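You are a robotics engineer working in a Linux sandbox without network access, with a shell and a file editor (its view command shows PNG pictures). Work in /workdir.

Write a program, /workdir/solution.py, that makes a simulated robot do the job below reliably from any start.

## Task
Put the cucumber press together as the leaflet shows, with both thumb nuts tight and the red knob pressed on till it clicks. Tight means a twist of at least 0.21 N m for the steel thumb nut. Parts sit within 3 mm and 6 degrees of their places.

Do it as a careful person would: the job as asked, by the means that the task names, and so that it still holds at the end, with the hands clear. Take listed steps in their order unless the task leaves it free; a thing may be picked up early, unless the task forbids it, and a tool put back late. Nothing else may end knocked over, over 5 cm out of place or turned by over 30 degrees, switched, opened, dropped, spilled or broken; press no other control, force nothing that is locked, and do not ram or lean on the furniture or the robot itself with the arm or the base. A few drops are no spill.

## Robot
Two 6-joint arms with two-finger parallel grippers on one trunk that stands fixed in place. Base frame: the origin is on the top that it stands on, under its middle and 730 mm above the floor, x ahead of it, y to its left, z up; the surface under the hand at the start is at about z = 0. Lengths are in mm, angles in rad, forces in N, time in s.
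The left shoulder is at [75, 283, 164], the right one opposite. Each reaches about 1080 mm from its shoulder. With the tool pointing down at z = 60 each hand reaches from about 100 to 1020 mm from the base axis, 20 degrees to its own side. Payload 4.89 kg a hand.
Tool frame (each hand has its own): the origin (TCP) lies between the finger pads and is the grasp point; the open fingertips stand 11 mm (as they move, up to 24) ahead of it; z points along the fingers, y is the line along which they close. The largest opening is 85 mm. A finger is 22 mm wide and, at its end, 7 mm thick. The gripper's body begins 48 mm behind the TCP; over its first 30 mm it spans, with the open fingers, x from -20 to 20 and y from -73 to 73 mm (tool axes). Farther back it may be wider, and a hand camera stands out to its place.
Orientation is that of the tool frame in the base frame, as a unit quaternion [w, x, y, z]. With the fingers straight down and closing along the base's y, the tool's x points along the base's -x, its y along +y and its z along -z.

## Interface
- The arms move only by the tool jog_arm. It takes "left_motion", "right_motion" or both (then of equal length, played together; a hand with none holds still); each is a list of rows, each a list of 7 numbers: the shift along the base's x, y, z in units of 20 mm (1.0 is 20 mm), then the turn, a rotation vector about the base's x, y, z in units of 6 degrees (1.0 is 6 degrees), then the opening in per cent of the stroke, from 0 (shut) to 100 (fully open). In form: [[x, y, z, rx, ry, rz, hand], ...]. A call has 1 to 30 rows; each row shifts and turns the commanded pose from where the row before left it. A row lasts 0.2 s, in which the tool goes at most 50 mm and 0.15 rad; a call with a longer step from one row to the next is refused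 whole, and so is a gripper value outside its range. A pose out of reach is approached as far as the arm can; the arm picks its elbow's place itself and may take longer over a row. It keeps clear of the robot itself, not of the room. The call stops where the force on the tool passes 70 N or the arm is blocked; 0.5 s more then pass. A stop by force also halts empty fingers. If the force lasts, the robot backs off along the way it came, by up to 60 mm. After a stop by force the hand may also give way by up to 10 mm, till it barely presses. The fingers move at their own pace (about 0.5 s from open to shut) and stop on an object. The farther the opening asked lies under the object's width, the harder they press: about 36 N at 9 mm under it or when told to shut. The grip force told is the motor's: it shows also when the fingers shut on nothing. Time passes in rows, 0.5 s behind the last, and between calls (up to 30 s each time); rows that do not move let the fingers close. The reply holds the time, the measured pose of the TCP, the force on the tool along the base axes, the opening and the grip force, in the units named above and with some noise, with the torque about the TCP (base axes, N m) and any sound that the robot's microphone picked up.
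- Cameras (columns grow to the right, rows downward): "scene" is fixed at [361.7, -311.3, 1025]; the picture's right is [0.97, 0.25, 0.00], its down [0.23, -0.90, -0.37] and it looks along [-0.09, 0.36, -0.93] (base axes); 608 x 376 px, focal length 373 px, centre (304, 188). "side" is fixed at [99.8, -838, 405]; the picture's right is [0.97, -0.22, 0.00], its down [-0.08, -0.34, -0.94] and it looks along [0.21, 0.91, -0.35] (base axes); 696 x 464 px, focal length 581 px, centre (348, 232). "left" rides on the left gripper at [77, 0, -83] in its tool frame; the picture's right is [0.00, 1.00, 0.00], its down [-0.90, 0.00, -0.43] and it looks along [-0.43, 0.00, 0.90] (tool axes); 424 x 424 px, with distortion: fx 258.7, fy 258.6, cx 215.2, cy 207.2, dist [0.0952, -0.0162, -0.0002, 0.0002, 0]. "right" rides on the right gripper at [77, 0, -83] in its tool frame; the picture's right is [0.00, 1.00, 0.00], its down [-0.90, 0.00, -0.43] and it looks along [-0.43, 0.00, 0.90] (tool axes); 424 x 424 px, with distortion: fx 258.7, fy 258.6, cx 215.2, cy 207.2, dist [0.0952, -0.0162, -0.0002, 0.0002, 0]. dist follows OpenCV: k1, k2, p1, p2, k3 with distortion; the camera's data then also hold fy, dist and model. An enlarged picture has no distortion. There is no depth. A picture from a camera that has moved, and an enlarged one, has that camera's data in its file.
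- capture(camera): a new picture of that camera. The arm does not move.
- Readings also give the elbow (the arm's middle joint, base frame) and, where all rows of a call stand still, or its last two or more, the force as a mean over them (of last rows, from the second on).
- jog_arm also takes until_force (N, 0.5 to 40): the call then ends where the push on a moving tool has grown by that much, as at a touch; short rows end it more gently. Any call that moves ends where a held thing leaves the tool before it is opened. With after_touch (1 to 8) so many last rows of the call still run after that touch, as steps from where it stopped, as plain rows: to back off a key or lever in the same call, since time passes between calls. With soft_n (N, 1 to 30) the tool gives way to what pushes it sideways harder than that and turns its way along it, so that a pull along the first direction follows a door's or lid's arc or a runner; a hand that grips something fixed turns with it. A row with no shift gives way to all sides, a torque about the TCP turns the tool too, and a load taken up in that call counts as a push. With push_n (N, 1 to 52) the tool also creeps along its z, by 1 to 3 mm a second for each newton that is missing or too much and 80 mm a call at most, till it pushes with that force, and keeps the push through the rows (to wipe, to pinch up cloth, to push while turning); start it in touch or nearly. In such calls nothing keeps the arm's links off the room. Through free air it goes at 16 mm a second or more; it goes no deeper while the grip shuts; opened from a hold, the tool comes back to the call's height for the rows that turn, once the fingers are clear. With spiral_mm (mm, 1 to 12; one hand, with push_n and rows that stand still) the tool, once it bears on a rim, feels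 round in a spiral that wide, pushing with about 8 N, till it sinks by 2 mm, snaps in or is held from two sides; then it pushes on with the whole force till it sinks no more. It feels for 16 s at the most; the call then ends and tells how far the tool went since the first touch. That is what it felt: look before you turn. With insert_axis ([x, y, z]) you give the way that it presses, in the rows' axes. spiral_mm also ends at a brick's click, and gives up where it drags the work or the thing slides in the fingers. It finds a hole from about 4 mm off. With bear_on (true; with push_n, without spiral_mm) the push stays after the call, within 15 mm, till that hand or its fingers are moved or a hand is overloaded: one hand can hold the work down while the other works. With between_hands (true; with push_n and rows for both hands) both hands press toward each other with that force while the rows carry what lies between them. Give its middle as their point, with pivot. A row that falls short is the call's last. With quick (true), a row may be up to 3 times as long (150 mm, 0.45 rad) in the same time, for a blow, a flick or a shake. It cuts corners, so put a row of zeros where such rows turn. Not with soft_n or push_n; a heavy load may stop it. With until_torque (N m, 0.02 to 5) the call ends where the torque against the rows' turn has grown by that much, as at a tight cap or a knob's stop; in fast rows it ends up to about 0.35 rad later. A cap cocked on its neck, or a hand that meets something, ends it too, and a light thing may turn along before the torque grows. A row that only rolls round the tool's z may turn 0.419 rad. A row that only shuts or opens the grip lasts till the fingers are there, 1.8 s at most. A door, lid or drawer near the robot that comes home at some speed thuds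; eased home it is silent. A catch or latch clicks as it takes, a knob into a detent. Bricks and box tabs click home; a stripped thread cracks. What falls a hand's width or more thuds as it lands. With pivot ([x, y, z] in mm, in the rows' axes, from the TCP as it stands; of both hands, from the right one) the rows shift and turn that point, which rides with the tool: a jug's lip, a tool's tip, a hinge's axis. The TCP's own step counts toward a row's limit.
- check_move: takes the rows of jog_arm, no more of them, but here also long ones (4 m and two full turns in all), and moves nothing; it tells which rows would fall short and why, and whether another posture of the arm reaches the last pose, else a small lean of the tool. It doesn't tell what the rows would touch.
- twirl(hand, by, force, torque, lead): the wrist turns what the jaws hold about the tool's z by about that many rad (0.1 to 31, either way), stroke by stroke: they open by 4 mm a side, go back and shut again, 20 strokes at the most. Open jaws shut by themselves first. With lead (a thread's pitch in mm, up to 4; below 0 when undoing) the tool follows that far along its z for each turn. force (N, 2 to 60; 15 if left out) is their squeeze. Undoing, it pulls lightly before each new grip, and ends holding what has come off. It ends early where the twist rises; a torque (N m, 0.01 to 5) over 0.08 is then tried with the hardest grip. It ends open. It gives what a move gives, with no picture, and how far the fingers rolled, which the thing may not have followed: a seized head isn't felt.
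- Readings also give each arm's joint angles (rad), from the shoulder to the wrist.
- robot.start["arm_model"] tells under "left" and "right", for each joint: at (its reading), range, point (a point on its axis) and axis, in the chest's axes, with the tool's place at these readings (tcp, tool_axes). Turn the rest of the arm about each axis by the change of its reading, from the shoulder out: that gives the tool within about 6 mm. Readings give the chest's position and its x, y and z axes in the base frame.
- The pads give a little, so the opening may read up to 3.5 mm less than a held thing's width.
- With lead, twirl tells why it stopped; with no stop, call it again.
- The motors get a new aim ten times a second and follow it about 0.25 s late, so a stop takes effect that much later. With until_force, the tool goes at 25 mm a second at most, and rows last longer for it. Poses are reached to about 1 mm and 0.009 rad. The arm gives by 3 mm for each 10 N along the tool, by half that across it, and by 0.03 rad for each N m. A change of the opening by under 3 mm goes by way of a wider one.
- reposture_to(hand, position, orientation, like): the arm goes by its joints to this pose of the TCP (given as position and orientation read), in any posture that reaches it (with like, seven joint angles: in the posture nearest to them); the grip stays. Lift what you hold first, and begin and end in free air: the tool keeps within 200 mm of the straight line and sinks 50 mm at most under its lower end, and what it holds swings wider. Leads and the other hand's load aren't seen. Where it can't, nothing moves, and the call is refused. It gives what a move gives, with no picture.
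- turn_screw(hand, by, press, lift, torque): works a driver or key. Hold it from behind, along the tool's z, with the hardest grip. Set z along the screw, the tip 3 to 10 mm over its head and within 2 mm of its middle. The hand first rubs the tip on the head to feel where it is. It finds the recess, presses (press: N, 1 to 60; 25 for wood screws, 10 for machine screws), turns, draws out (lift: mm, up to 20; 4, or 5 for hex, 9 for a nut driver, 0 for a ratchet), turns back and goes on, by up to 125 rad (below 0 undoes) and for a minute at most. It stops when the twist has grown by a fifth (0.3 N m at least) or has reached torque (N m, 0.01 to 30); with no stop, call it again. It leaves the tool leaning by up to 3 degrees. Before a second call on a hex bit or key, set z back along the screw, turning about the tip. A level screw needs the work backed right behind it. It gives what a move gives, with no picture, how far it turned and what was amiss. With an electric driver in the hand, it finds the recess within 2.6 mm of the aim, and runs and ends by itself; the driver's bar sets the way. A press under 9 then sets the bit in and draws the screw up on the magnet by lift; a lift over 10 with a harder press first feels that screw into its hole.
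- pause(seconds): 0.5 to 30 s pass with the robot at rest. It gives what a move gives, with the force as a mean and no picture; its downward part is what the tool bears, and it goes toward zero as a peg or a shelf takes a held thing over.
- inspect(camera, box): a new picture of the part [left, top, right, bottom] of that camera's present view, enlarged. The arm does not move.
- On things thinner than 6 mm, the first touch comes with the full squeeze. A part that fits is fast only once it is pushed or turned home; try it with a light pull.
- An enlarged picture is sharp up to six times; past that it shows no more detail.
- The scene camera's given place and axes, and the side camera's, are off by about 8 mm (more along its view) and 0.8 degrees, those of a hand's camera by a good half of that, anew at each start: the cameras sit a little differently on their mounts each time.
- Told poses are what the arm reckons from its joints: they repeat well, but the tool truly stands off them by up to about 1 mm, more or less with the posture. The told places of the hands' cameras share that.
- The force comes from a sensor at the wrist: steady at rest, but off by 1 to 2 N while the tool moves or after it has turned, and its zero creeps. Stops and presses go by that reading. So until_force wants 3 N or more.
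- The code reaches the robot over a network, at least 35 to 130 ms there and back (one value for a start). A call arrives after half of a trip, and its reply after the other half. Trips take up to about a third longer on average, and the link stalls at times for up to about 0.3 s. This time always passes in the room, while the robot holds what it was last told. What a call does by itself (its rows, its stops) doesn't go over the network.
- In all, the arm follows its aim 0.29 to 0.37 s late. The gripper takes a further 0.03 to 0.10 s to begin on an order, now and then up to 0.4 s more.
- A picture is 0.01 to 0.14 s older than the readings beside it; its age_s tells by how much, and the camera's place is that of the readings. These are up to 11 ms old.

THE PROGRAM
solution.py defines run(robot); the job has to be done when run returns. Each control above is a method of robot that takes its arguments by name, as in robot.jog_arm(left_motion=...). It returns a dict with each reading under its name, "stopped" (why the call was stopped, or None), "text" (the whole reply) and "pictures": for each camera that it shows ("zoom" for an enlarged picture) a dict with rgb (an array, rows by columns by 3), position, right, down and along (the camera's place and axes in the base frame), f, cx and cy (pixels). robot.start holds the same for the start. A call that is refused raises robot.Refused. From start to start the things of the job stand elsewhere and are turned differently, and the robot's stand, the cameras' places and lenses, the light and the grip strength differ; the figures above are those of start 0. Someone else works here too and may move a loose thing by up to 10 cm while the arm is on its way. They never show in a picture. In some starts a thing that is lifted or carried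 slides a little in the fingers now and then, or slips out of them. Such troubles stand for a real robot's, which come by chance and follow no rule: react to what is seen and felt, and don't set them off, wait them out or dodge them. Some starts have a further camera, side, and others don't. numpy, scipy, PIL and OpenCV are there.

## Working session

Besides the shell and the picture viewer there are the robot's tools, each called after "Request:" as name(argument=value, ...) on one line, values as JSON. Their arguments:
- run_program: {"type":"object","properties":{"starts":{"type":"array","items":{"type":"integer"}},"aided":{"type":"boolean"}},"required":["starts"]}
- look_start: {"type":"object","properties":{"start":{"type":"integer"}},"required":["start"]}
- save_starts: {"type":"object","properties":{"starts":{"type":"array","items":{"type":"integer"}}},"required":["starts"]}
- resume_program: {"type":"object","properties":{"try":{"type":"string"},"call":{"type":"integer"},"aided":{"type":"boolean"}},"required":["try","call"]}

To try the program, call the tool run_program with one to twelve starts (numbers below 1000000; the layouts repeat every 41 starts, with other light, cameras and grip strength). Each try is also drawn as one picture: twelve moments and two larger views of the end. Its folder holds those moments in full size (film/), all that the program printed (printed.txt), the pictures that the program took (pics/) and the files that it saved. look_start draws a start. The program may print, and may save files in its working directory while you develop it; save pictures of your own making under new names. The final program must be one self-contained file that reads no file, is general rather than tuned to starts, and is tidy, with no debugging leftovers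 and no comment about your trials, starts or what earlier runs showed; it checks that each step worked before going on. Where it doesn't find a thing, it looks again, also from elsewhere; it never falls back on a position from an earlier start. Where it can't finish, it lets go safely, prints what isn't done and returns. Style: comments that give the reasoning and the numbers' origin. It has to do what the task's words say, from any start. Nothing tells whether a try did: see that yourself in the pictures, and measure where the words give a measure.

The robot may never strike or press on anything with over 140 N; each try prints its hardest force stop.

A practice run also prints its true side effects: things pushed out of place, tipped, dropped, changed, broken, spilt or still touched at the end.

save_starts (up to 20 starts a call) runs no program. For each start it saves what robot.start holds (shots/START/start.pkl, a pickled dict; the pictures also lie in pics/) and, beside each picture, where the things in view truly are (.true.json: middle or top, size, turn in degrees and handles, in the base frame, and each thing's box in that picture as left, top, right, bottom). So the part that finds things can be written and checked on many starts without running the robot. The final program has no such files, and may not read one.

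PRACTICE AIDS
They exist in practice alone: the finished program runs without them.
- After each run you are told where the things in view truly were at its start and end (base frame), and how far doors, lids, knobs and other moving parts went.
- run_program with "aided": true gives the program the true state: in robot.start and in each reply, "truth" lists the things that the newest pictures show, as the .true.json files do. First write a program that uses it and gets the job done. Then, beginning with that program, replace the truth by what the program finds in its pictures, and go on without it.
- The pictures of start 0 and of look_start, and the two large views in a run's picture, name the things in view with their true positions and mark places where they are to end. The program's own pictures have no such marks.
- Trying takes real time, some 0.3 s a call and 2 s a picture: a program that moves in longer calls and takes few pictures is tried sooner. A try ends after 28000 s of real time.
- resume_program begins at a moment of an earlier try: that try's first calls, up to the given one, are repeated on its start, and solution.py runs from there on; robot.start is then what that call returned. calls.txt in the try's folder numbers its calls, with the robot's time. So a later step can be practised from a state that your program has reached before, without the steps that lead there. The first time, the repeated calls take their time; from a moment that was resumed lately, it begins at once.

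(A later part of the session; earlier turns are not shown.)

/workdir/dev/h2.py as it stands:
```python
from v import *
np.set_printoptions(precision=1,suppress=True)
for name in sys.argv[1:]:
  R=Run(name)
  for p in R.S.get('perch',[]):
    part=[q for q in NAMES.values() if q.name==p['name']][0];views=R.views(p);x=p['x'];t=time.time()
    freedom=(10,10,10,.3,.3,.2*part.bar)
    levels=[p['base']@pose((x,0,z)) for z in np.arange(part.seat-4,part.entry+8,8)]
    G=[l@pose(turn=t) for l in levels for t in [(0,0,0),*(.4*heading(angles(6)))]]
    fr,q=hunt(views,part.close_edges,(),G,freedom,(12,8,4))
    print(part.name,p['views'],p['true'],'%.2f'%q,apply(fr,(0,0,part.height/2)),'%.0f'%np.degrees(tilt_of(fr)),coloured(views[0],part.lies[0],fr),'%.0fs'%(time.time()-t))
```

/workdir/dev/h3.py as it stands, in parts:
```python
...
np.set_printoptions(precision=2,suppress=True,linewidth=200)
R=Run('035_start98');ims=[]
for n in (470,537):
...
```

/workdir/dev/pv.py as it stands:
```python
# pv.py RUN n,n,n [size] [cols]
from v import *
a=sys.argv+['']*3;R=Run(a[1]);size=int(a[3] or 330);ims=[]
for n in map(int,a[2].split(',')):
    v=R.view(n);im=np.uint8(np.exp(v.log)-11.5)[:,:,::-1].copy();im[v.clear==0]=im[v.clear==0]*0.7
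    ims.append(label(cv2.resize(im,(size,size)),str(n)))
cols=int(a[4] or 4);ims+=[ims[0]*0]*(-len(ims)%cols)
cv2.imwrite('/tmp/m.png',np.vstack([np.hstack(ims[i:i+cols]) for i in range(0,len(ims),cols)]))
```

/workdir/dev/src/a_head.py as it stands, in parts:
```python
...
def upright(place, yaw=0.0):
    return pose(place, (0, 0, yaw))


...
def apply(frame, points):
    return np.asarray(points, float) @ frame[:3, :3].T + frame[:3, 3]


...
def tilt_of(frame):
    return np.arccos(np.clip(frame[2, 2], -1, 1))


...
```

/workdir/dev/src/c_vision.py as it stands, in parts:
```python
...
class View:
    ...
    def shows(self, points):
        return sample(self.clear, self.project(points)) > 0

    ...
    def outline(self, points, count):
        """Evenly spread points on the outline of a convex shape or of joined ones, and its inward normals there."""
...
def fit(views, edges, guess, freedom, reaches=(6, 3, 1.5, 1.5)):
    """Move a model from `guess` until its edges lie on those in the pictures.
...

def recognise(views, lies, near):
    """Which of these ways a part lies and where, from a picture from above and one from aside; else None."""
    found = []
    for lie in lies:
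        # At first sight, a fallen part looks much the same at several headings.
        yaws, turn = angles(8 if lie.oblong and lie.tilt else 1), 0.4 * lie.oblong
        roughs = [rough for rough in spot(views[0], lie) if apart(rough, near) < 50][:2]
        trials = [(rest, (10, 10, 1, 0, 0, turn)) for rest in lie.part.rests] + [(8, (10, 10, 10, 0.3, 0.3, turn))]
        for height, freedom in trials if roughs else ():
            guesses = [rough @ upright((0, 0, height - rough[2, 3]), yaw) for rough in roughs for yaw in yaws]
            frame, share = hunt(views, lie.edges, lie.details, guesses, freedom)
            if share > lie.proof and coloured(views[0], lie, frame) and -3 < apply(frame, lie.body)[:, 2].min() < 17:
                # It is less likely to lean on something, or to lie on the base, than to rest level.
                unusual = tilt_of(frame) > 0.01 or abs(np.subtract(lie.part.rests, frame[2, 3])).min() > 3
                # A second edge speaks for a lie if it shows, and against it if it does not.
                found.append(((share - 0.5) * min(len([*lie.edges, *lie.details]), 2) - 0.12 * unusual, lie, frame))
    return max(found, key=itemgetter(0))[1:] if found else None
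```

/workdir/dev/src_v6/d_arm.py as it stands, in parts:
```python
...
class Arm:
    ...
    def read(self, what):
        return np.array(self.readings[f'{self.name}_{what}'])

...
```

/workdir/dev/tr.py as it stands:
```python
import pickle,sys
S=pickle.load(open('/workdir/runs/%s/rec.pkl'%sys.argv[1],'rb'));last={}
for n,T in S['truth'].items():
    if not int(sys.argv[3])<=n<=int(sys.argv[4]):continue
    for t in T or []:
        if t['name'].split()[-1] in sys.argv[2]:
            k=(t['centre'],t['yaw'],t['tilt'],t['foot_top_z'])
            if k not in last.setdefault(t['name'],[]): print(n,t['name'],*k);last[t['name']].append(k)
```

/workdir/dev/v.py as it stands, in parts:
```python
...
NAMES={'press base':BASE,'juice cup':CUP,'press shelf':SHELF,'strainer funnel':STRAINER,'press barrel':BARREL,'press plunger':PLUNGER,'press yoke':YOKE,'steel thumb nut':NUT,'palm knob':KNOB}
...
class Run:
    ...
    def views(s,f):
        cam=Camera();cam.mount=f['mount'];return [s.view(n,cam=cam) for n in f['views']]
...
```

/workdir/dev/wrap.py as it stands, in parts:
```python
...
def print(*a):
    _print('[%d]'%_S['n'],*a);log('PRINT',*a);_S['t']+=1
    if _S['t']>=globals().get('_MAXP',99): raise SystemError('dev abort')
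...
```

Request:
run_program(starts=[91,94,99,100,101,102,103,104], aided=true)

```text
start 91: the program ran to its end; ended at 1164 s after 795 calls; force stops 0; side effects: none; picture: runs/036_start91/film.png
truly, at the start (base frame, mm): press base middle [212.0, 31.0, 76.0], turned -178.0 degrees; juice cup middle [377.0, -55.0, 13.0], turned 1.0 degrees; press shelf middle [191.0, 245.0, 15.0], turned -29.0 degrees; strainer funnel middle [450.0, 39.0, 16.0], turned -97.0 degrees; press barrel middle [461.0, -245.0, 30.0], turned -148.0 degrees; press plunger middle [243.0, -117.0, 47.0], turned 64.0 degrees; press yoke middle [230.0, 318.0, 17.0], turned -29.0 degrees; steel thumb nut middle [267.0, -271.0, 8.0], turned -132.0 degrees; steel thumb nut middle [125.0, -299.0, 8.0], turned 147.0 degrees; palm knob middle [432.0, -150.0, 13.0], turned 54.0 degrees; cucumber press leaflet middle [616.0, 25.0, 133.0], turned -91.0 degrees; strainer rest middle [365.0, 170.0, 9.0], turned -90.0 degrees
truly, at the end (base frame, mm): press base middle [211.0, 31.0, 76.0], turned -179.0 degrees; juice cup middle [212.0, 31.0, 25.0], turned -16.0 degrees; press shelf middle [212.0, 31.0, 55.0], turned 0.0 degrees; strainer funnel middle [211.0, 31.0, 58.0], turned -71.0 degrees; press barrel middle [211.0, 30.0, 98.0], turned -137.0 degrees; press plunger middle [212.0, 31.0, 121.0], turned 54.0 degrees; press yoke middle [211.0, 31.0, 134.0], turned -179.0 degrees; steel thumb nut middle [151.0, 30.0, 147.0], turned -130.0 degrees; steel thumb nut middle [271.0, 31.0, 147.0], turned 93.0 degrees; palm knob middle [212.0, 31.0, 170.0], turned -37.0 degrees; strainer rest middle [365.0, 170.0, 9.0], turned -90.0 degrees; bar rest middle [209.0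, 279.0, 6.0], turned -29.0 degrees; cucumber press leaflet middle [616.0, 25.0, 133.0], turned -91.0 degrees
[132] Setback: the shelf slipped out of the hand.
[192] Setback: the shelf slipped out of the hand.
[583] Setback: the thumb nut has to be stood up and gripped anew.
END

start 94: the program ran to its end; ended at 1146 s after 780 calls; force stops 0; side effects: none; picture: runs/036_start94/film.png
truly, at the start (base frame, mm): press base middle [347.0, 3.0, 76.0], turned 8.0 degrees; juice cup middle [210.0, 299.0, 13.0], turned 37.0 degrees; press shelf middle [318.0, 437.0, 15.0], turned -4.0 degrees; strainer funnel middle [394.0, 211.0, 16.0], turned 3.0 degrees; press barrel middle [89.0, -167.0, 30.0], turned 117.0 degrees; press plunger middle [-2.0, 135.0, 47.0], turned 13.0 degrees; press yoke middle [324.0, 520.0, 17.0], turned -4.0 degrees; steel thumb nut middle [140.0, -56.0, 8.0], turned -178.0 degrees; steel thumb nut middle [304.0, -105.0, 8.0], turned -74.0 degrees; palm knob middle [314.0, 247.0, 13.0], turned -135.0 degrees; cucumber press leaflet middle [572.0, 143.0, 133.0], turned -91.0 degrees; bar rest middle [321.0, 475.0, 6.0], turned -4.0 degrees; cell cap middle [415.0, -315.0, 13.0], turned -90.0 degrees; cell cap middle [340.0, -315.0, 13.0], turned -90.0 degrees
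truly, at the end (base frame, mm): press base middle [347.0, 2.0, 76.0], turned 7.0 degrees; juice cup middle [347.0, 2.0, 25.0], turned 25.0 degrees; press shelf middle [347.0, 2.0, 55.0], turned 7.0 degrees; strainer funnel middle [347.0, 2.0, 58.0], turned 36.0 degrees; press barrel middle [347.0, 2.0, 98.0], turned 144.0 degrees; press plunger middle [348.0, 2.0, 121.0], turned -150.0 degrees; press yoke middle [347.0, 1.0, 134.0], turned 7.0 degrees; steel thumb nut middle [406.0, 9.0, 147.0], turned 45.0 degrees; steel thumb nut middle [287.0, -6.0, 147.0], turned -89.0 degrees; palm knob middle [348.0, 2.0, 170.0], turned 152.0 degrees; cucumber press leaflet middle [572.0, 143.0, 133.0], turned -91.0 degrees; cell cap middle [340.0, -315.0, 13.0], turned -90.0 degrees; round cell middle [270.0, -315.0, 25.0], turned -90.0 degrees; cell cap middle [415.0, -315.0, 13.0], turned -90.0 degrees; strainer rest middle [315.0, 320.0, 9.0], turned -90.0 degrees; round cell middle [205.0, -315.0, 25.0], turned -90.0 degrees
truly, parts that move: second left window sash turns from 0 (shut) to 80 (open) degrees: 0 at the start, 0 to 0 on the way, 0 at the end
[309] Setback: the plunger has to be stood up and gripped anew.
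[312] Setback: the plunger slipped out of the hand.
[360] Setback: the plunger slipped out of the hand.
END

start 99: the program ran to its end; ended at 939 s after 613 calls; force stops 0; side effects: none; picture: runs/036_start99/film.png
truly, at the start (base frame, mm): press base middle [319.0, -45.0, 76.0], turned -80.0 degrees; juice cup middle [126.0, -128.0, 13.0], turned 6.0 degrees; press shelf middle [311.0, 278.0, 15.0], turned -14.0 degrees; strainer funnel middle [253.0, 172.0, 16.0], turned -105.0 degrees; press barrel middle [162.0, -29.0, 30.0], turned -104.0 degrees; press plunger middle [279.0, -268.0, 47.0], turned 105.0 degrees; press yoke middle [331.0, 359.0, 17.0], turned -14.0 degrees; steel thumb nut middle [449.0, -16.0, 8.0], turned -112.0 degrees; steel thumb nut middle [433.0, -358.0, 8.0], turned 123.0 degrees; palm knob middle [304.0, -353.0, 13.0], turned -33.0 degrees; cucumber press leaflet middle [605.0, 1.0, 133.0], turned -89.0 degrees; cell cap middle [465.0, -465.0, 13.0], turned -90.0 degrees; cell cap middle [390.0, -465.0, 13.0], turned -90.0 degrees; bar rest middle [320.0, 315.0, 6.0], turned -14.0 degrees; round cell middle [320.0, -465.0, 25.0], turned -90.0 degrees; strainer rest middle [365.0, 170.0, 9.0], turned -90.0 degrees
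truly, at the end (base frame, mm): press base middle [318.0, -45.0, 76.0], turned -81.0 degrees; juice cup middle [318.0, -46.0, 25.0], turned 4.0 degrees; press shelf middle [318.0, -45.0, 55.0], turned 99.0 degrees; strainer funnel middle [318.0, -45.0, 58.0], turned -136.0 degrees; press barrel middle [318.0, -45.0, 98.0], turned -90.0 degrees; press plunger middle [318.0, -45.0, 121.0], turned 126.0 degrees; press yoke middle [318.0, -45.0, 134.0], turned 99.0 degrees; steel thumb nut middle [328.0, -105.0, 147.0], turned -123.0 degrees; steel thumb nut middle [309.0, 14.0, 147.0], turned -46.0 degrees; palm knob middle [318.0, -45.0, 170.0], turned -119.0 degrees; cucumber press leaflet middle [605.0, 1.0, 133.0], turned -89.0 degrees; strainer rest middle [365.0, 170.0, 9.0], turned -90.0 degrees
END

start 100: the program ran to its end; ended at 1203 s after 876 calls; force stops 0; side effects: none; picture: runs/036_start100/film.png
truly, at the start (base frame, mm): press base middle [254.0, -112.0, 76.0], turned -165.0 degrees; juice cup middle [114.0, 16.0, 13.0], turned 114.0 degrees; press shelf middle [135.0, 149.0, 15.0], turned -15.0 degrees; strainer funnel middle [342.0, 18.0, 16.0], turned 169.0 degrees; press barrel middle [77.0, -181.0, 30.0], turned 52.0 degrees; press plunger middle [200.0, -335.0, 47.0], turned 67.0 degrees; press yoke middle [157.0, 229.0, 17.0], turned -15.0 degrees; steel thumb nut middle [278.0, -367.0, 8.0], turned 12.0 degrees; steel thumb nut middle [219.0, -440.0, 8.0], turned 102.0 degrees; palm knob middle [338.0, -251.0, 13.0], turned -105.0 degrees; cell cap middle [365.0, -565.0, 13.0], turned -90.0 degrees; cucumber press leaflet middle [500.0, -128.0, 133.0], turned -89.0 degrees; cell cap middle [290.0,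 -565.0, 13.0], turned -90.0 degrees; round cell middle [220.0, -565.0, 25.0], turned -90.0 degrees; gear cover middle [280.0, -655.0, 17.0], turned -180.0 degrees; cover rest middle [280.0, -655.0, 6.0], turned 0.0 degrees
truly, at the end (base frame, mm): press base middle [253.0, -111.0, 76.0], turned -166.0 degrees; juice cup middle [253.0, -111.0, 25.0], turned 3.0 degrees; press shelf middle [253.0, -111.0, 55.0], turned 14.0 degrees; strainer funnel middle [253.0, -110.0, 58.0], turned -153.0 degrees; press barrel middle [253.0, -111.0, 98.0], turned 56.0 degrees; press plunger middle [254.0, -110.0, 121.0], turned -169.0 degrees; press yoke middle [253.0, -110.0, 134.0], turned 14.0 degrees; steel thumb nut middle [195.0, -126.0, 147.0], turned -88.0 degrees; steel thumb nut middle [311.0, -96.0, 147.0], turned 5.0 degrees; palm knob middle [254.0, -110.0, 171.0], turned -81.0 degrees; cucumber press leaflet middle [500.0, -128.0, 133.0], turned -89.0 degrees; strainer rest middle [265.0, 70.0, 9.0], turned -90.0 degrees; bar rest middle [145.0, 186.0, 6.0], turned -15.0 degrees
truly, parts that move: second left window handle turns from 0 (shut) to 90 (open) degrees: 0 at the start, 0 to 0 on the way, 0 at the end
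[547] Setback: the thumb nut slipped out of the hand.
END

start 101: the program ran to its end; ended at 1039 s after 698 calls; force stops 0; side effects: none; picture: runs/036_start101/film.png
truly, at the start (base frame, mm): press base middle [174.0, -73.0, 76.0], turned -15.0 degrees; juice cup middle [213.0, 80.0, 13.0], turned -43.0 degrees; press shelf middle [295.0, 188.0, 15.0], turned 7.0 degrees; strainer funnel middle [295.0, -266.0, 16.0], turned -159.0 degrees; press barrel middle [166.0, -246.0, 30.0], turned 131.0 degrees; press plunger middle [357.0, -373.0, 47.0], turned 141.0 degrees; press yoke middle [285.0, 270.0, 17.0], turned 7.0 degrees; steel thumb nut middle [214.0, -412.0, 8.0], turned -6.0 degrees; steel thumb nut middle [262.0, -502.0, 8.0], turned 99.0 degrees; palm knob middle [337.0, -158.0, 13.0], turned 62.0 degrees; cucumber press leaflet middle [554.0, -112.0, 133.0], turned -89.0 degrees; strainer rest middle [315.0, 70.0, 9.0], turned -90.0 degrees; cell cap middle [415.0, -565.0, 13.0], turned -90.0 degrees; cell cap middle [340.0, -565.0, 13.0], turned -90.0 degrees; bar rest middle [291.0, 225.0, 6.0], turned 7.0 degrees; round cell middle [270.0, -565.0, 25.0], turned -90.0 degrees
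truly, at the end (base frame, mm): press base middle [173.0, -74.0, 76.0], turned -16.0 degrees; juice cup middle [174.0, -74.0, 25.0], turned -64.0 degrees; press shelf middle [174.0, -75.0, 55.0], turned -16.0 degrees; strainer funnel middle [174.0, -75.0, 58.0], turned -122.0 degrees; press barrel middle [174.0, -75.0, 98.0], turned 135.0 degrees; press plunger middle [174.0, -75.0, 121.0], turned 105.0 degrees; press yoke middle [174.0, -74.0, 134.0], turned -16.0 degrees; steel thumb nut middle [116.0, -58.0, 147.0], turned -141.0 degrees; steel thumb nut middle [231.0, -91.0, 147.0], turned 91.0 degrees; palm knob middle [174.0, -74.0, 171.0], turned -79.0 degrees; strainer rest middle [315.0, 70.0, 9.0], turned -90.0 degrees; cucumber press leaflet middle [554.0, -112.0, 133.0], turned -89.0 degrees; bar rest middle [291.0, 225.0, 6.0], turned 7.0 degrees
[367] Setback: the thumb nut has to be stood up and gripped anew.
END

start 102: the program ran to its end; ended at 1236 s after 860 calls; force stops 0; side effects: none; picture: runs/036_start102/film.png
truly, at the start (base frame, mm): press base middle [140.0, 25.0, 76.0], turned 86.0 degrees; juice cup middle [145.0, 185.0, 13.0], turned -47.0 degrees; press shelf middle [302.0, 212.0, 15.0], turned 13.0 degrees; strainer funnel middle [391.0, -89.0, 16.0], turned 6.0 degrees; press barrel middle [229.0, -218.0, 30.0], turned 170.0 degrees; press plunger middle [118.0, -306.0, 47.0], turned -47.0 degrees; press yoke middle [283.0, 293.0, 17.0], turned 13.0 degrees; steel thumb nut middle [440.0, -420.0, 8.0], turned 172.0 degrees; steel thumb nut middle [321.0, -316.0, 8.0], turned 116.0 degrees; palm knob middle [268.0, -33.0, 13.0], turned 46.0 degrees; cucumber press leaflet middle [567.0, 5.0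, 133.0], turned -92.0 degrees; strainer rest middle [315.0, 120.0, 9.0], turned -90.0 degrees; bar rest middle [293.0, 249.0, 6.0], turned 13.0 degrees
truly, at the end (base frame, mm): press base middle [141.0, 25.0, 76.0], turned 85.0 degrees; juice cup middle [142.0, 24.0, 25.0], turned -153.0 degrees; press shelf middle [141.0, 25.0, 55.0], turned 85.0 degrees; strainer funnel middle [141.0, 25.0, 58.0], turned 19.0 degrees; press barrel middle [141.0, 25.0, 98.0], turned -130.0 degrees; press plunger middle [141.0, 25.0, 121.0], turned 102.0 degrees; press yoke middle [141.0, 24.0, 134.0], turned 84.0 degrees; steel thumb nut middle [146.0, 84.0, 147.0], turned -14.0 degrees; steel thumb nut middle [135.0, -35.0, 147.0], turned 50.0 degrees; palm knob middle [141.0, 25.0, 170.0], turned -90.0 degrees; strainer rest middle [315.0, 120.0, 9.0], turned -90.0 degrees; bar rest middle [293.0, 249.0, 6.0], turned 13.0 degrees
[87] Setback: the juice cup has been moved.
[258] Setback: the barrel has to be set down for the other hand.
[390] Setback: the plunger has to be stood up and gripped anew.
[436] Setback: the plunger is not between the fingers.
END

start 103: the program ran to its end; ended at 1578 s after 1056 calls; force stops 0; side effects: none; picture: runs/036_start103/film.png
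truly, at the start (base frame, mm): press base middle [295.0, -123.0, 76.0], turned -95.0 degrees; juice cup middle [451.0, 54.0, 13.0], turned 101.0 degrees; press shelf middle [349.0, 203.0, 15.0], turned 18.0 degrees; strainer funnel middle [430.0, -64.0, 16.0], turned 153.0 degrees; press barrel middle [257.0, -339.0, 30.0], turned 170.0 degrees; press plunger middle [467.0, -166.0, 47.0], turned 88.0 degrees; press yoke middle [324.0, 282.0, 17.0], turned 18.0 degrees; steel thumb nut middle [367.0, -319.0, 8.0], turned -86.0 degrees; steel thumb nut middle [227.0, -454.0, 8.0], turned -102.0 degrees; palm knob middle [152.0, -74.0, 13.0], turned -143.0 degrees; cucumber press leaflet middle [614.0, -100.0, 133.0], turned -90.0 degrees; cell cap middle [465.0, -565.0, 13.0], turned -90.0 degrees; strainer rest middle [365.0, 70.0, 9.0], turned -90.0 degrees; cell cap middle [390.0, -565.0, 13.0], turned -90.0 degrees; round cell middle [320.0, -565.0, 25.0], turned -90.0 degrees; gear cover middle [380.0, -655.0, 17.0], turned -180.0 degrees
truly, at the end (base frame, mm): press base middle [295.0, -123.0, 76.0], turned -95.0 degrees; juice cup middle [295.0, -123.0, 25.0], turned 116.0 degrees; press shelf middle [295.0, -123.0, 55.0], turned -96.0 degrees; strainer funnel middle [295.0, -123.0, 58.0], turned 122.0 degrees; press barrel middle [295.0, -122.0, 98.0], turned 89.0 degrees; press plunger middle [296.0, -122.0, 121.0], turned 132.0 degrees; press yoke middle [295.0, -123.0, 134.0], turned -95.0 degrees; steel thumb nut middle [300.0, -63.0, 147.0], turned 162.0 degrees; steel thumb nut middle [289.0, -183.0, 147.0], turned 141.0 degrees; palm knob middle [296.0, -122.0, 171.0], turned 97.0 degrees; strainer rest middle [365.0, 70.0, 9.0], turned -90.0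 degrees; cucumber press leaflet middle [621.0, -99.0, 133.0], turned -89.0 degrees
[202] Setback: the shelf does not go home.
[291] Setback: the strainer has been moved.
[383] Setback: the barrel slipped out of the hand.
[429] Setback: the fingers met something beside the barrel.
[473] Setback: the fingers met something beside the barrel.
[518] Setback: the fingers met something beside the barrel.
[556] Setback: the fingers met something beside the barrel.
[606] Setback: the barrel has to be stood up and gripped anew.
[609] Setback: the barrel slipped out of the hand.
END

start 104: the program ran to its end; ended at 900 s after 615 calls; force stops 0; side effects: none; picture: runs/036_start104/film.png
truly, at the start (base frame, mm): press base middle [322.0, 74.0, 76.0], turned -138.0 degrees; juice cup middle [343.0, 422.0, 13.0], turned 88.0 degrees; press shelf middle [197.0, 304.0, 15.0], turned -2.0 degrees; strainer funnel middle [137.0, 55.0, 16.0], turned -85.0 degrees; press barrel middle [119.0, 193.0, 30.0], turned -54.0 degrees; press plunger middle [336.0, -148.0, 47.0], turned 62.0 degrees; press yoke middle [200.0, 387.0, 17.0], turned -2.0 degrees; steel thumb nut middle [312.0, -60.0, 8.0], turned -162.0 degrees; steel thumb nut middle [185.0, -35.0, 8.0], turned 148.0 degrees; palm knob middle [450.0, -259.0, 13.0], turned 46.0 degrees; cucumber press leaflet middle [544.0, 24.0, 133.0], turned -88.0 degrees; strainer rest middle [315.0, 220.0, 9.0], turned -90.0 degrees
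truly, at the end (base frame, mm): press base middle [321.0, 73.0, 76.0], turned -138.0 degrees; juice cup middle [322.0, 73.0, 25.0], turned -114.0 degrees; press shelf middle [322.0, 73.0, 55.0], turned -138.0 degrees; strainer funnel middle [322.0, 73.0, 58.0], turned -50.0 degrees; press barrel middle [323.0, 73.0, 98.0], turned -48.0 degrees; press plunger middle [323.0, 73.0, 121.0], turned 43.0 degrees; press yoke middle [322.0, 73.0, 134.0], turned -138.0 degrees; steel thumb nut middle [276.0, 33.0, 147.0], turned -161.0 degrees; steel thumb nut middle [366.0, 113.0, 147.0], turned 44.0 degrees; palm knob middle [323.0, 73.0, 171.0], turned 7.0 degrees; cucumber press leaflet middle [544.0, 24.0, 133.0], turned -88.0 degrees; strainer rest middle [315.0, 220.0, 9.0], turned -90.0 degrees; bar rest middle [222.0, 341.0, 6.0], turned -10.0 degrees
END
```

```bash
cd /workdir; cut -c1-170 /tmp/r2.txt; ps aux | grep "r2.py" | grep -v grep | wc -l; grep -h PERCH runs/036_*/log.txt | grep -v False | cut -c1-150; grep -h PERCH runs/036_*/log.txt | wc -l; dev/L 036_start103 122 160 165
```

```text
023_start24 334 strainer: none; true strainer funnel tilt 15 z 25.0 (9.7s)
023_start25 316 yoke: none; true press yoke tilt 170 z 18.0 (5.7s)
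023_start27 309 juice cup: none; true juice cup tilt 0 z 13.0 (4.0s)
023_start3 308 thumb nut: tilt 90 err [ 1.8  3.5 -1.1]; true steel thumb nut tilt 90 z 15.0 (5.1s)
023_start6 355 plunger: none; true press plunger tilt 104 z 16.0 (3.0s)
025_start24 678 yoke: none; true press yoke tilt 90 z 17.0 (3.8s)
025_start24 788 yoke: none; true press yoke tilt 90 z 17.0 (4.3s)
025_start24 882 yoke: none; true press yoke tilt 90 z 17.0 (4.7s)
025_start24 931 yoke: none; true press yoke tilt 90 z 17.0 (4.7s)
025_start24 1038 yoke: none; true press yoke tilt 90 z 17.0 (4.8s)
025_start24 1130 yoke: none; true press yoke tilt 90 z 17.0 (4.8s)
025_start24 1185 yoke: none; true press yoke tilt 90 z 17.0 (4.7s)
025_start24 1288 yoke: none; true press yoke tilt 90 z 17.0 (3.4s)
025_start24 1430 yoke: none; true press yoke tilt 90 z 17.0 (4.6s)
027_start31 984 strainer: tilt 90 err [-18.5 -79.7   4. ]; true round cell tilt 0 z 25.0 (8.5s)
027_start36 938 thumb nut: tilt 159 err [-0.5 -2.3  3. ]; true steel thumb nut tilt 34 z 11.0 (7.1s)
032_start74 803 yoke: tilt 92 err [85.3 22.8  7.6]; true steel thumb nut tilt 0 z 8.0 (7.4s)
3
   PERCH plunger [426, 429] (array([141.1,  20.4, 166.1]), 7) TRUE [([371.0, 30.0, 47.0], 0)] 14s
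   PERCH shelf [219, 222] (array([216.5,  30.6, 156. ]), 0) TRUE [([217.0, 30.0, 156.0], 0)] 16s
18
124 182s r travel<pick<persist n29 [349.9,203.3,225.2] F [-4.9,2.9,2.9] M [-0.45,-0.68,-0.01] w 72.0 0.1 
125 190s r pick<persist n23 [350.0,203.1,51.0] F [-0.5,-0.5,-0.4] M [0.08,-0.07,0.01] w 72.0 0.0 
 FIT pick SHELF [126] q1.00 [348.9 203.5 12.4] d [0.2 0.1 0. ] [0. 0. 0.] ERR [-0.1 0.5 0.4] tilt 0/0.0
 GRASP shelf right lean 0.00 roll 2.50
127 192s r move<grab<grab<pick n6 [349.4,202.9,31.6] F [0.5,0.5,-0.1] M [-0.09,0.07,0.0] w 72.0 0.0 
128 193s r move<grab<grab<pick n3 [349.3,203.0,26.2] F [-0.3,-0.1,0.2] M [0.02,-0.05,0.01] w 72.0 0.1 
129 195s r open_to<grab<grab<pick n1 [349.3,203.0,26.2] F [-0.7,-0.5,0.4] M [0.08,-0.09,-0.01] w 60.1 0.0 
130 196s r open_to<grab<grab<pick n1 [349.5,203.2,26.4] F [-0.4,-0.7,0.9] M [0.09,-0.07,0.01] w 55.9 30.5 
 FIT grab SHELF [131] q1.00 [349.1 203. 12.5] d [ 0.1 0. -0.1] [-0.1 -0. 0.1] ERR [ 0.1 -0. 0.5] tilt 0/0.2
132 198s r move<pick<persist n3 [349.4,202.7,51.7] F [0.6,-0.6,-1.4] M [0.09,0.09,-0.02] w 55.9 30.8 
135 205s r travel<look_over<find_base n30 [377.2,-42.0,295.8] F [4.6,-2.4,-4.3] M [0.4,0.64,-0.02] w 55.9 30.4 
136 208s r travel<look_over<find_base n11 [387.5,-130.7,296.5] F [8.5,-5.1,-5.5] M [0.82,1.2,-0.02] w 55.9 30.8 
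 FIT find_base BASE [137] q0.96 [ 295. -123.5 0. ] d [-0.6 -0.5 0. ] [ 0. 0. -0.1] ERR [-0. -0.5 0.5] tilt 0/0.0
 FIT find_base BASE [137] q0.96 [ 295. -123.3 0. ] d [-0.4 -0.5 0. ] [ 0. 0. -0.1] ERR [ 0. -0.3 0.5] tilt 0/0.0
 FIT sight STUDS [138,139] q0.99 [ 295. -122.9 -0. ] d [ 0.4 0. -0. ] [0. 0. 0.5] ERR [0. 0.1 0.5] tilt 0/0.0
 FIT gauge SHELF [140] q0.95 [ 388.2 -130.8 282.5] d [ 0.1 -0.1 -0.2] [ 0. -0.3 -0. ] ERR [0.1 0.2 0.5] tilt 0/0.3
142 215s r travel<place<persist n19 [294.6,-123.7,189.4] F [1.9,-1.2,-2.2] M [0.2,0.26,-0.01] w 55.9 31.1 
 FIT gauge SHELF [143] q0.99 [ 294.6 -122.8 175.7] d [0.4 0. 0.2] [-0.1 -0. 0.1] ERR [-0.4 0.2 0.7] tilt 0/0.2
144 217s r move<insert<place n1 [294.7,-123.4,190.4] F [0.0,0.0,-1.1] M [0.0,0.01,-0.01] w 55.9 30.1 
145 224s r move<insert<place n30 [294.7,-123.3,103.2] F [-0.3,-0.1,-1.3] M [0.01,-0.03,0.0] w 55.9 31.0 
146 226s r move<insert<place n9 [294.7,-123.1,77.0] F [-0.3,-0.1,-1.3] M [0.02,-0.06,-0.01] w 55.9 30.9 
147 228s r move<insert<place n6 [294.8,-123.0,69.2] F [0.4,-0.2,-0.7] M [0.03,0.03,-0.01] w 55.9 30.7 
148 229s r move<insert<place n3 [294.6,-123.2,74.6] F [0.4,0.0,-1.7] M [0.01,0.05,-0.01] w 55.9 30.8 
149 230s r move<insert<place n2 [294.7,-123.1,77.1] F [-0.7,-0.4,-0.5] M [0.04,-0.12,-0.02] w 55.9 30.4 
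150 231s r move<insert<place n1 [294.7,-123.1,77.0] F [0.2,0.3,-1.1] M [-0.04,0.01,0.0] w 55.9 30.7 
151 233s r move<insert<place n6 [294.7,-123.2,69.3] F [0.7,0.3,-1.3] M [-0.04,0.08,0.0] w 55.9 31.2 
152 234s r move<insert<place n3 [294.5,-123.1,74.0] F [-0.7,0.3,-1.1] M [-0.05,-0.1,-0.01] w 55.9 30.9 
153 235s r move<insert<place n2 [295.0,-123.2,75.1] F [-2.3,0.1,-2.2] M [0.03,0.11,-0.18] w 55.9 30.7 
154 236s r move<insert<place n1 [295.0,-123.2,75.2] F [-2.7,-0.1,-1.7] M [0.06,0.04,-0.16] w 55.9 30.4 
155 238s r move<insert<place n5 [294.9,-123.2,69.8] F [-2.3,0.1,-0.3] M [-0.11,0.1,-0.14] w 55.9 30.1 
156 239s r move<insert<place n3 [295.3,-123.4,73.7] F [-4.6,0.0,-2.6] M [0.12,-0.02,-0.25] w 55.9 31.3 
157 240s r move<insert<place n2 [295.0,-122.9,75.4] F [-2.5,-2.1,-3.0] M [-0.03,0.0,-0.13] w 55.9 30.6 
158 241s r move<insert<place n1 [295.0,-122.9,75.5] F [-2.3,-2.3,-2.7] M [0.0,0.03,-0.13] w 55.9 31.0 
159 242s r move<insert<place n5 [295.1,-122.9,69.3] F [-3.3,-2.5,1.2] M [-0.05,-0.02,-0.15] w 55.9 31.0 
160 244s r move<insert<place n3 [295.0,-122.9,73.1] F [-2.1,-2.6,-3.0] M [-0.03,0.08,-0.13] w 55.9 31.2 
```

```bash
cd /workdir; dev/L 036_start103 383 612 170 | grep -E "RECOG|PRINT|GRASP|grab|pick" | grep -v "check " | cut -c1-150
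```

```text
PRINT Setback: the barrel slipped out of the hand.
 RECOG barrel [421,418] [ 502. -268.] tilt 90 q0.74 [ 492.6 -263.3 28.4] TRUE press barrel [492.0,-263.0,28.0] tilt 90
425 678s r travel<pick<persist n30 [493.0,-259.0,225.8] F [7.7,-4.8,-6.8] M [0.22,1.02,-0.6] w 74.1 0.1 
426 679s r travel<pick<persist n1 [492.9,-259.0,225.9] F [7.7,-4.7,-6.8] M [0.21,1.03,-0.6] w 74.1 0.0 
427 685s r pick<persist n18 [492.9,-259.0,91.2] F [-0.1,-0.6,0.0] M [0.07,0.01,0.01] w 74.1 0.0 
 FIT pick BARREL [428] q0.78 [ 492.8 -264.8 -0.6] d [-1.5 -0.3 0. ] [ 0. 0. -0.2] ERR [ 0.8 -1.8 1.4] tilt 90/0.0
 GRASP barrel right lean -0.50 roll -1.95
429 688s r move<grab<grab<pick n13 [493.2,-258.8,60.1] F [-0.3,0.2,0.0] M [-0.02,-0.05,0.02] w 74.4 0.0 11 TOUCH
PRINT Setback: the fingers met something beside the barrel.
 RECOG barrel [466,463] [ 499. -272.] tilt 90 q0.77 [ 492.8 -263.4 27.6] TRUE press barrel [492.0,-263.0,28.0] tilt 90
470 746s r travel<pick<persist n30 [492.8,-259.6,226.3] F [-0.3,-0.4,0.0] M [0.05,-0.07,0.02] w 74.1 0.0 
471 752s r pick<persist n18 [493.0,-259.3,91.9] F [0.0,-0.5,0.9] M [0.13,0.0,0.0] w 74.1 0.0 
 FIT pick BARREL [472] q0.76 [ 492.4 -265.3 -1.4] d [-1.9 0.2 0. ] [ 0. 0. -0.] ERR [ 0.4 -2.3 0.6] tilt 90/0.0
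 GRASP barrel right lean -0.50 roll -1.95
473 755s r move<grab<grab<pick n13 [492.9,-258.8,49.6] F [0.3,0.1,-0.8] M [-0.06,0.03,-0.03] w 74.4 0.0 13 TOUCH
PRINT Setback: the fingers met something beside the barrel.
 RECOG barrel [510,507] [ 500. -270.] tilt 90 q0.71 [ 492.7 -263.3 27.9] TRUE press barrel [492.0,-263.0,28.0] tilt 90
514 811s r travel<pick<persist n30 [495.3,-258.7,226.0] F [0.8,-0.2,-0.9] M [-0.05,0.12,-0.06] w 74.1 0.1 
515 812s r travel<pick<persist n2 [495.3,-258.7,226.1] F [0.7,0.1,-0.6] M [-0.06,0.1,-0.04] w 74.4 0.1 
516 819s r pick<persist n18 [495.6,-259.2,91.8] F [0.4,0.8,-0.2] M [-0.12,0.04,0.02] w 74.4 0.1 
 FIT pick BARREL [517] q0.75 [ 492.4 -264.9 -1.1] d [-1.6 0.1 0. ] [ 0. 0. -0.3] ERR [ 0.4 -1.9 0.9] tilt 90/0.0
 GRASP barrel right lean -0.50 roll -2.18
518 822s r move<grab<grab<pick n13 [494.9,-259.2,54.9] F [0.6,-0.8,-0.1] M [0.09,0.08,-0.08] w 74.4 0.1 12 TOUCH
PRINT Setback: the fingers met something beside the barrel.
 RECOG barrel [549,546] [ 502. -269.] tilt 90 q0.75 [ 492.5 -263.3 28.7] TRUE press barrel [492.0,-263.0,28.0] tilt 90
553 868s r travel<pick<persist n8 [493.9,-268.0,225.5] F [-12.1,6.5,9.1] M [-1.58,-1.61,-0.72] w 74.4 0.2 
554 874s r pick<persist n18 [494.5,-267.8,92.3] F [0.8,-0.1,0.3] M [0.01,0.08,0.04] w 74.4 0.1 
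 FIT pick BARREL [555] q0.58 [ 492.7 -262.1 -0.3] d [-1.2 0. 0. ] [ 0. 0. -0.1] ERR [0.7 0.9 1.7] tilt 90/0.0
 GRASP barrel right lean -0.50 roll 1.97
556 878s r move<grab<grab<pick n13 [495.0,-267.7,47.5] F [-0.3,-1.0,-0.2] M [0.13,-0.03,-0.03] w 74.4 0.0 13 TOUCH
PRINT Setback: the fingers met something beside the barrel.
 RECOG barrel [594,591] [ 499. -271.] tilt 90 q0.75 [ 492.7 -263.3 28.5] TRUE press barrel [492.0,-263.0,28.0] tilt 90
598 936s r travel<pick<persist n8 [491.3,-267.4,224.8] F [0.8,-1.3,-1.0] M [0.23,0.09,0.07] w 74.4 0.0 
599 942s r pick<persist n18 [491.5,-267.1,92.3] F [0.2,-0.1,-0.4] M [0.04,0.0,0.01] w 74.4 0.1 
 FIT pick BARREL [600] q0.66 [ 492.9 -261.9 -0.5] d [-1.4 0.1 0. ] [0. 0. 0.2] ERR [0.9 1.1 1.5] tilt 90/0.0
 GRASP barrel right lean -0.50 roll 1.47
601 945s r move<grab<grab<pick n13 [491.8,-267.5,42.5] F [-0.6,1.1,0.4] M [-0.14,-0.06,-0.05] w 74.4 0.0 
602 946s r move<grab<grab<pick n3 [491.7,-267.5,37.3] F [0.3,-1.3,-0.1] M [0.18,0.03,0.05] w 74.4 0.0 
603 948s r open_to<grab<grab<pick n1 [491.8,-267.5,37.3] F [0.6,-1.1,0.7] M [0.09,0.08,0.08] w 62.4 1.1 
604 949s r open_to<grab<grab<pick n1 [491.7,-267.5,37.3] F [0.2,-1.3,0.7] M [0.12,0.08,0.06] w 56.7 31.2 
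 FIT grab BARREL [605] q0.39 [ 495. -234. 28.5] d [-0. 0. 0.7] [ 0. -0. 0.] ERR [-0.4 -0.9 0.5] tilt 90/90.1
606 951s r move<pick<persist n6 [491.3,-267.0,93.0] F [0.3,-0.4,-2.1] M [0.03,0.05,0.02] w 56.7 30.3 
PRINT Setback: the barrel has to be stood up and gripped anew.
PRINT Setback: the barrel slipped out of the hand.
```

```bash
cd /workdir/dev; tail -n +18 /tmp/r2.txt | cut -c1-170; python3 pv.py 036_start103 422,428,550,555 330 4; python3 tr.py 036_start103 leaflet 380 700 | awk '{k=$0; sub(/^[0-9]+ /,"",k); if(k!=p) print; p=k}' | head -8; python3 tr.py 036_start103 plunger 380 700 | awk '{k=$0; sub(/^[0-9]+ /,"",k); if(k!=p) print; p=k}' | head -8; dev=1; ./L 036_start103 429 429 400
```

```text
032_start77 412 yoke: tilt 90 err [107.7 -25.5   3.8]; true palm knob tilt 0 z 13.0 (5.3s)
032_start77 418 yoke: tilt 90 err [107.8   6.6   3.4]; true palm knob tilt 0 z 13.0 (6.1s)
032_start77 715 yoke: tilt 88 err [116.7   5.8   4.1]; true palm knob tilt 0 z 13.0 (6.8s)
032_start77 752 yoke: tilt 88 err [ -84.6 -136.6 -115.9]; true cucumber press leaflet tilt 0 z 133.0 (7.2s)
032_start77 789 yoke: tilt 86 err [127.4   6.1   4.9]; true palm knob tilt 0 z 13.0 (7.8s)
032_start77 860 yoke: tilt 86 err [127.4   6.1   4.8]; true palm knob tilt 0 z 13.0 (6.6s)
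403 cucumber press leaflet [614.0, -100.0, 133.0] -90.0 0 [0.0, 265.0]
436 cucumber press leaflet [616.0, -100.0, 133.0] -90.0 0 [0.0, 265.0]
492 cucumber press leaflet [619.0, -100.0, 133.0] -89.0 0 [0.0, 265.0]
537 cucumber press leaflet [621.0, -99.0, 133.0] -89.0 0 [0.0, 265.0]
391 press plunger [467.0, -166.0, 47.0] 88.0 0 [0.0, 94.0]
699 press plunger [349.0, -69.0, 241.0] 132.0 0 [194.0, 288.0]
429 688s r move<grab<grab<pick n13 [493.2,-258.8,60.1] F [-0.3,0.2,0.0] M [-0.02,-0.05,0.02] w 74.4 0.0 11 TOUCH
PRINT Setback: the fingers met something beside the barrel.
```

View /tmp/m.png

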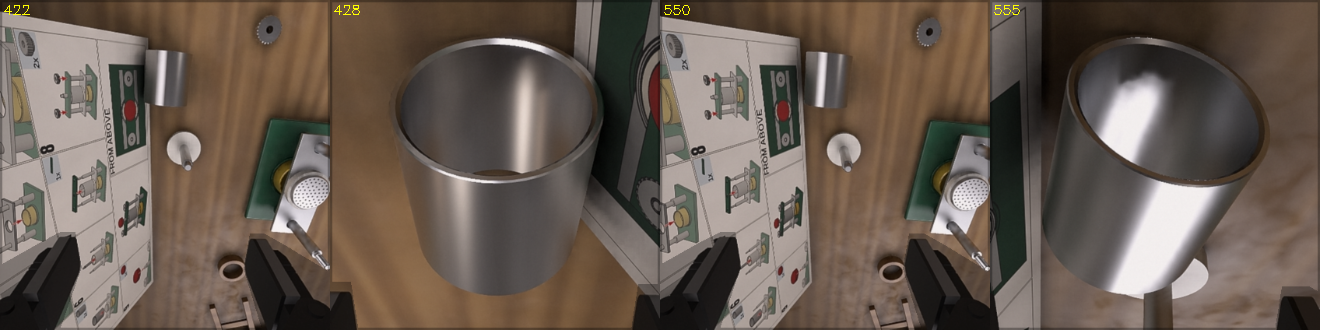

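```bash
cd /workdir/dev; pkill -f r2.py; cat > r4.py <<'E'
from v import *
np.set_printoptions(precision=0,suppress=True);cv2.setNumThreads(1)
from multiprocessing import Pool
s=open('/workdir/dev/src_v6/c_vision.py').read();exec(s[s.index('def recognise'):].replace('def recognise','def old'))
C=[('023_start24',334),('023_start25',316),('023_start27',309),('023_start6',355),('025_start24',678),('025_start24',1288),('027_start31',984),('027_start36',938),('032_start74',803),('032_start77',412),('032_start77',715),('032_start77',752),('032_start77',789),('035_start98',470),('035_start98',537)]
def one(c):
    name,n=c;R=Run(name);cases=[(NAMES[t['name']],dict(views=ns,mount=R.S['mounts']['right']),upright((*t['centre'][:2],0)),t) for t,ns in R.S.get('drops',[]) if ns and ns[0]==n]
    cases+=[([p for p in NAMES.values() if p.name==r['name']][0],r,r['near'],r['true']) for r in R.S.get('recs',[]) if r['views'][0]==n]
    P,r,near,t=cases[0];views=R.views(r);o='%s %d %s true %s %s %s:'%(name,n,P.name,t['name'].split()[-1],np.array(t['centre']),t['tilt'])
    for f in ((old,recognise) if len(sys.argv)<2 else (recognise,)):
        res=f(views,P.lies,near)
        if res:
            fr=res[1]@res[0].pose;o+=' | %s t%.0f q%.2f'%(apply(fr,(0,0,P.height/2)),np.degrees(tilt_of(fr)),fit(views,[*res[0].edges,*res[0].details],res[1],(.1,.1,.1,0,0,0),(1.5,))[1])
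            o+=' sh'+','.join('%.1f'%v.shows(v.outline(apply(res[1],res[0].edges[0][0]),40)[0]).mean() for v in views)
        else: o+=' | none'
    return o
for o in Pool(2).imap(one,C): print(o)
E
python3 r4.py
```

```text
023_start24 334 strainer true funnel [ 351. -248.   25.] 15: | none | none
023_start25 316 yoke true yoke [230.  23.  18.] 170: | none | none
023_start27 309 juice cup true cup [ 298. -284.   13.] 0: | none | none
023_start6 355 plunger true plunger [ 194. -382.   16.] 104: | none | none
025_start24 678 yoke true yoke [272.  46.  17.] 90: | [272.  45.  17.] t90 q0.89 sh1.0,1.0 | [272.  46.  17.] t90 q0.89 sh1.0,1.0
025_start24 1288 yoke true yoke [272.  46.  17.] 90: | [273.  46.  16.] t90 q0.97 sh0.9,1.0 | [273.  46.  16.] t90 q0.97 sh0.9,1.0
027_start31 984 strainer true cell [ 255. -515.   25.] 0: | [ 237. -591.   27.] t102 q0.61 sh0.3,0.4 | [ 237. -595.   29.] t90 q0.51 sh0.5,0.6
027_start36 938 thumb nut true nut [329. 238.  11.] 34: | [328. 236.  13.] t159 q0.89 sh1.0,1.0 | [329. 236.  14.] t159 q0.90 sh1.0,1.0
032_start74 803 yoke true nut [ 441. -293.    8.] 0: | none | [ 526. -270.   16.] t92 q0.76 sh1.0,1.0
032_start77 412 yoke true knob [ 426. -145.   13.] 0: | none | [ 534. -170.   17.] t90 q0.76 sh1.0,1.0
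032_start77 715 yoke true knob [ 426. -145.   13.] 0: | [ 543. -139.   17.] t88 q0.78 sh1.0,0.9 | [ 543. -139.   17.] t88 q0.78 sh1.0,0.9
032_start77 752 yoke true leaflet [635. -35. 133.] 0: | [ 550. -172.   17.] t88 q0.76 sh1.0,1.0 | [ 550. -172.   17.] t88 q0.76 sh1.0,1.0
032_start77 789 yoke true knob [ 426. -145.   13.] 0: | none | [ 553. -139.   18.] t86 q0.77 sh1.0,0.9
035_start98 470 barrel true barrel [ 227. -254.   28.] 90: | none | [ 227. -254.   28.] t90 q0.59 sh1.0,1.0
035_start98 537 barrel true barrel [ 227. -254.   28.] 90: | none | [ 227. -254.   28.] t90 q0.68 sh1.0,1.0
```

```bash
cd /workdir; grep -h -E "RECOG (knob|juice cup|yoke).*tilt (8|9|10)[0-9] q" runs/02[4-9]*/log.txt runs/03*/log.txt | sed -E 's/ +RECOG (knob|juice cup|yoke).*(q[01]\.[0-9]+).*TRUE ([a-z ]+) \[.*tilt ([0-9]+)/\1 \3 \4 \2/' | sort | awk '{k=$1" "$(NF-2)" "$(NF-1); a[k]=a[k]" "$NF} END{for(k in a) print k, a[k]}'; cd dev; python3 h2.py 036_start91 036_start94 036_start100 036_start101 036_start102 036_start103 | sed -E 's/\[\(.*\)\]//' | awk '{printf "%s; ", $0}'
```

```text
yoke knob 0  q0.76 q0.78
yoke leaflet 0  q0.76
knob knob 90  q0.98 q0.98 q1.00
juice cup 90  q0.99
yoke yoke 90  q0.98
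shelf [161, 164]  0.46 [211.2  32.6  61. ] 14 True 11s; shelf [219, 222]  1.00 [216.5  30.6 156. ] 0 True 12s; thumb nut [620, 623]  0.54 [270.9  30.2 145.9] 21 False 2s; plunger [339, 342]  0.46 [342.8  12.3 167.3] 14 True 8s; plunger [390, 393]  0.50 [344.4  11.1 180.8] 13 True 8s; thumb nut [577, 580]  0.68 [ 191.3 -119.4  138.6] 58 True 2s; thumb nut [402, 405]  0.72 [234.  -76.  131.2] 57 False 2s; juice cup [115, 118]  0.61 [140.8  25.2  11.2] 18 False 2s; barrel [294, 297]  0.52 [151.6  30.8  74.9] 30 True 2s; plunger [426, 429]  0.64 [141.1  20.4 166.1] 7 True 8s; plunger [464, 467]  0.60 [142.6  30.5 161.2] 3 True 8s; shelf [236, 239]  0.42 [ 297.3 -122.7   48. ] 3 False 11s; strainer [319, 322]  0.34 [ 298.6 -112.2   65.1] 41 True 2s; barrel [412, 415]  0.39 [ 308.5 -117.4   95.2] 36 True 2s; barrel [457, 460]  0.39 [ 308.5 -116.9   95.2] 36 True 2s; barrel [501, 504]  0.39 [ 308.6 -117.1   94.2] 37 True 2s; barrel [585, 588]  0.41 [ 308.6 -117.3   93.7] 36 True 2s; barrel [636, 639]  0.39 [ 309.1 -117.6   97.8] 37 True 2s; 
```

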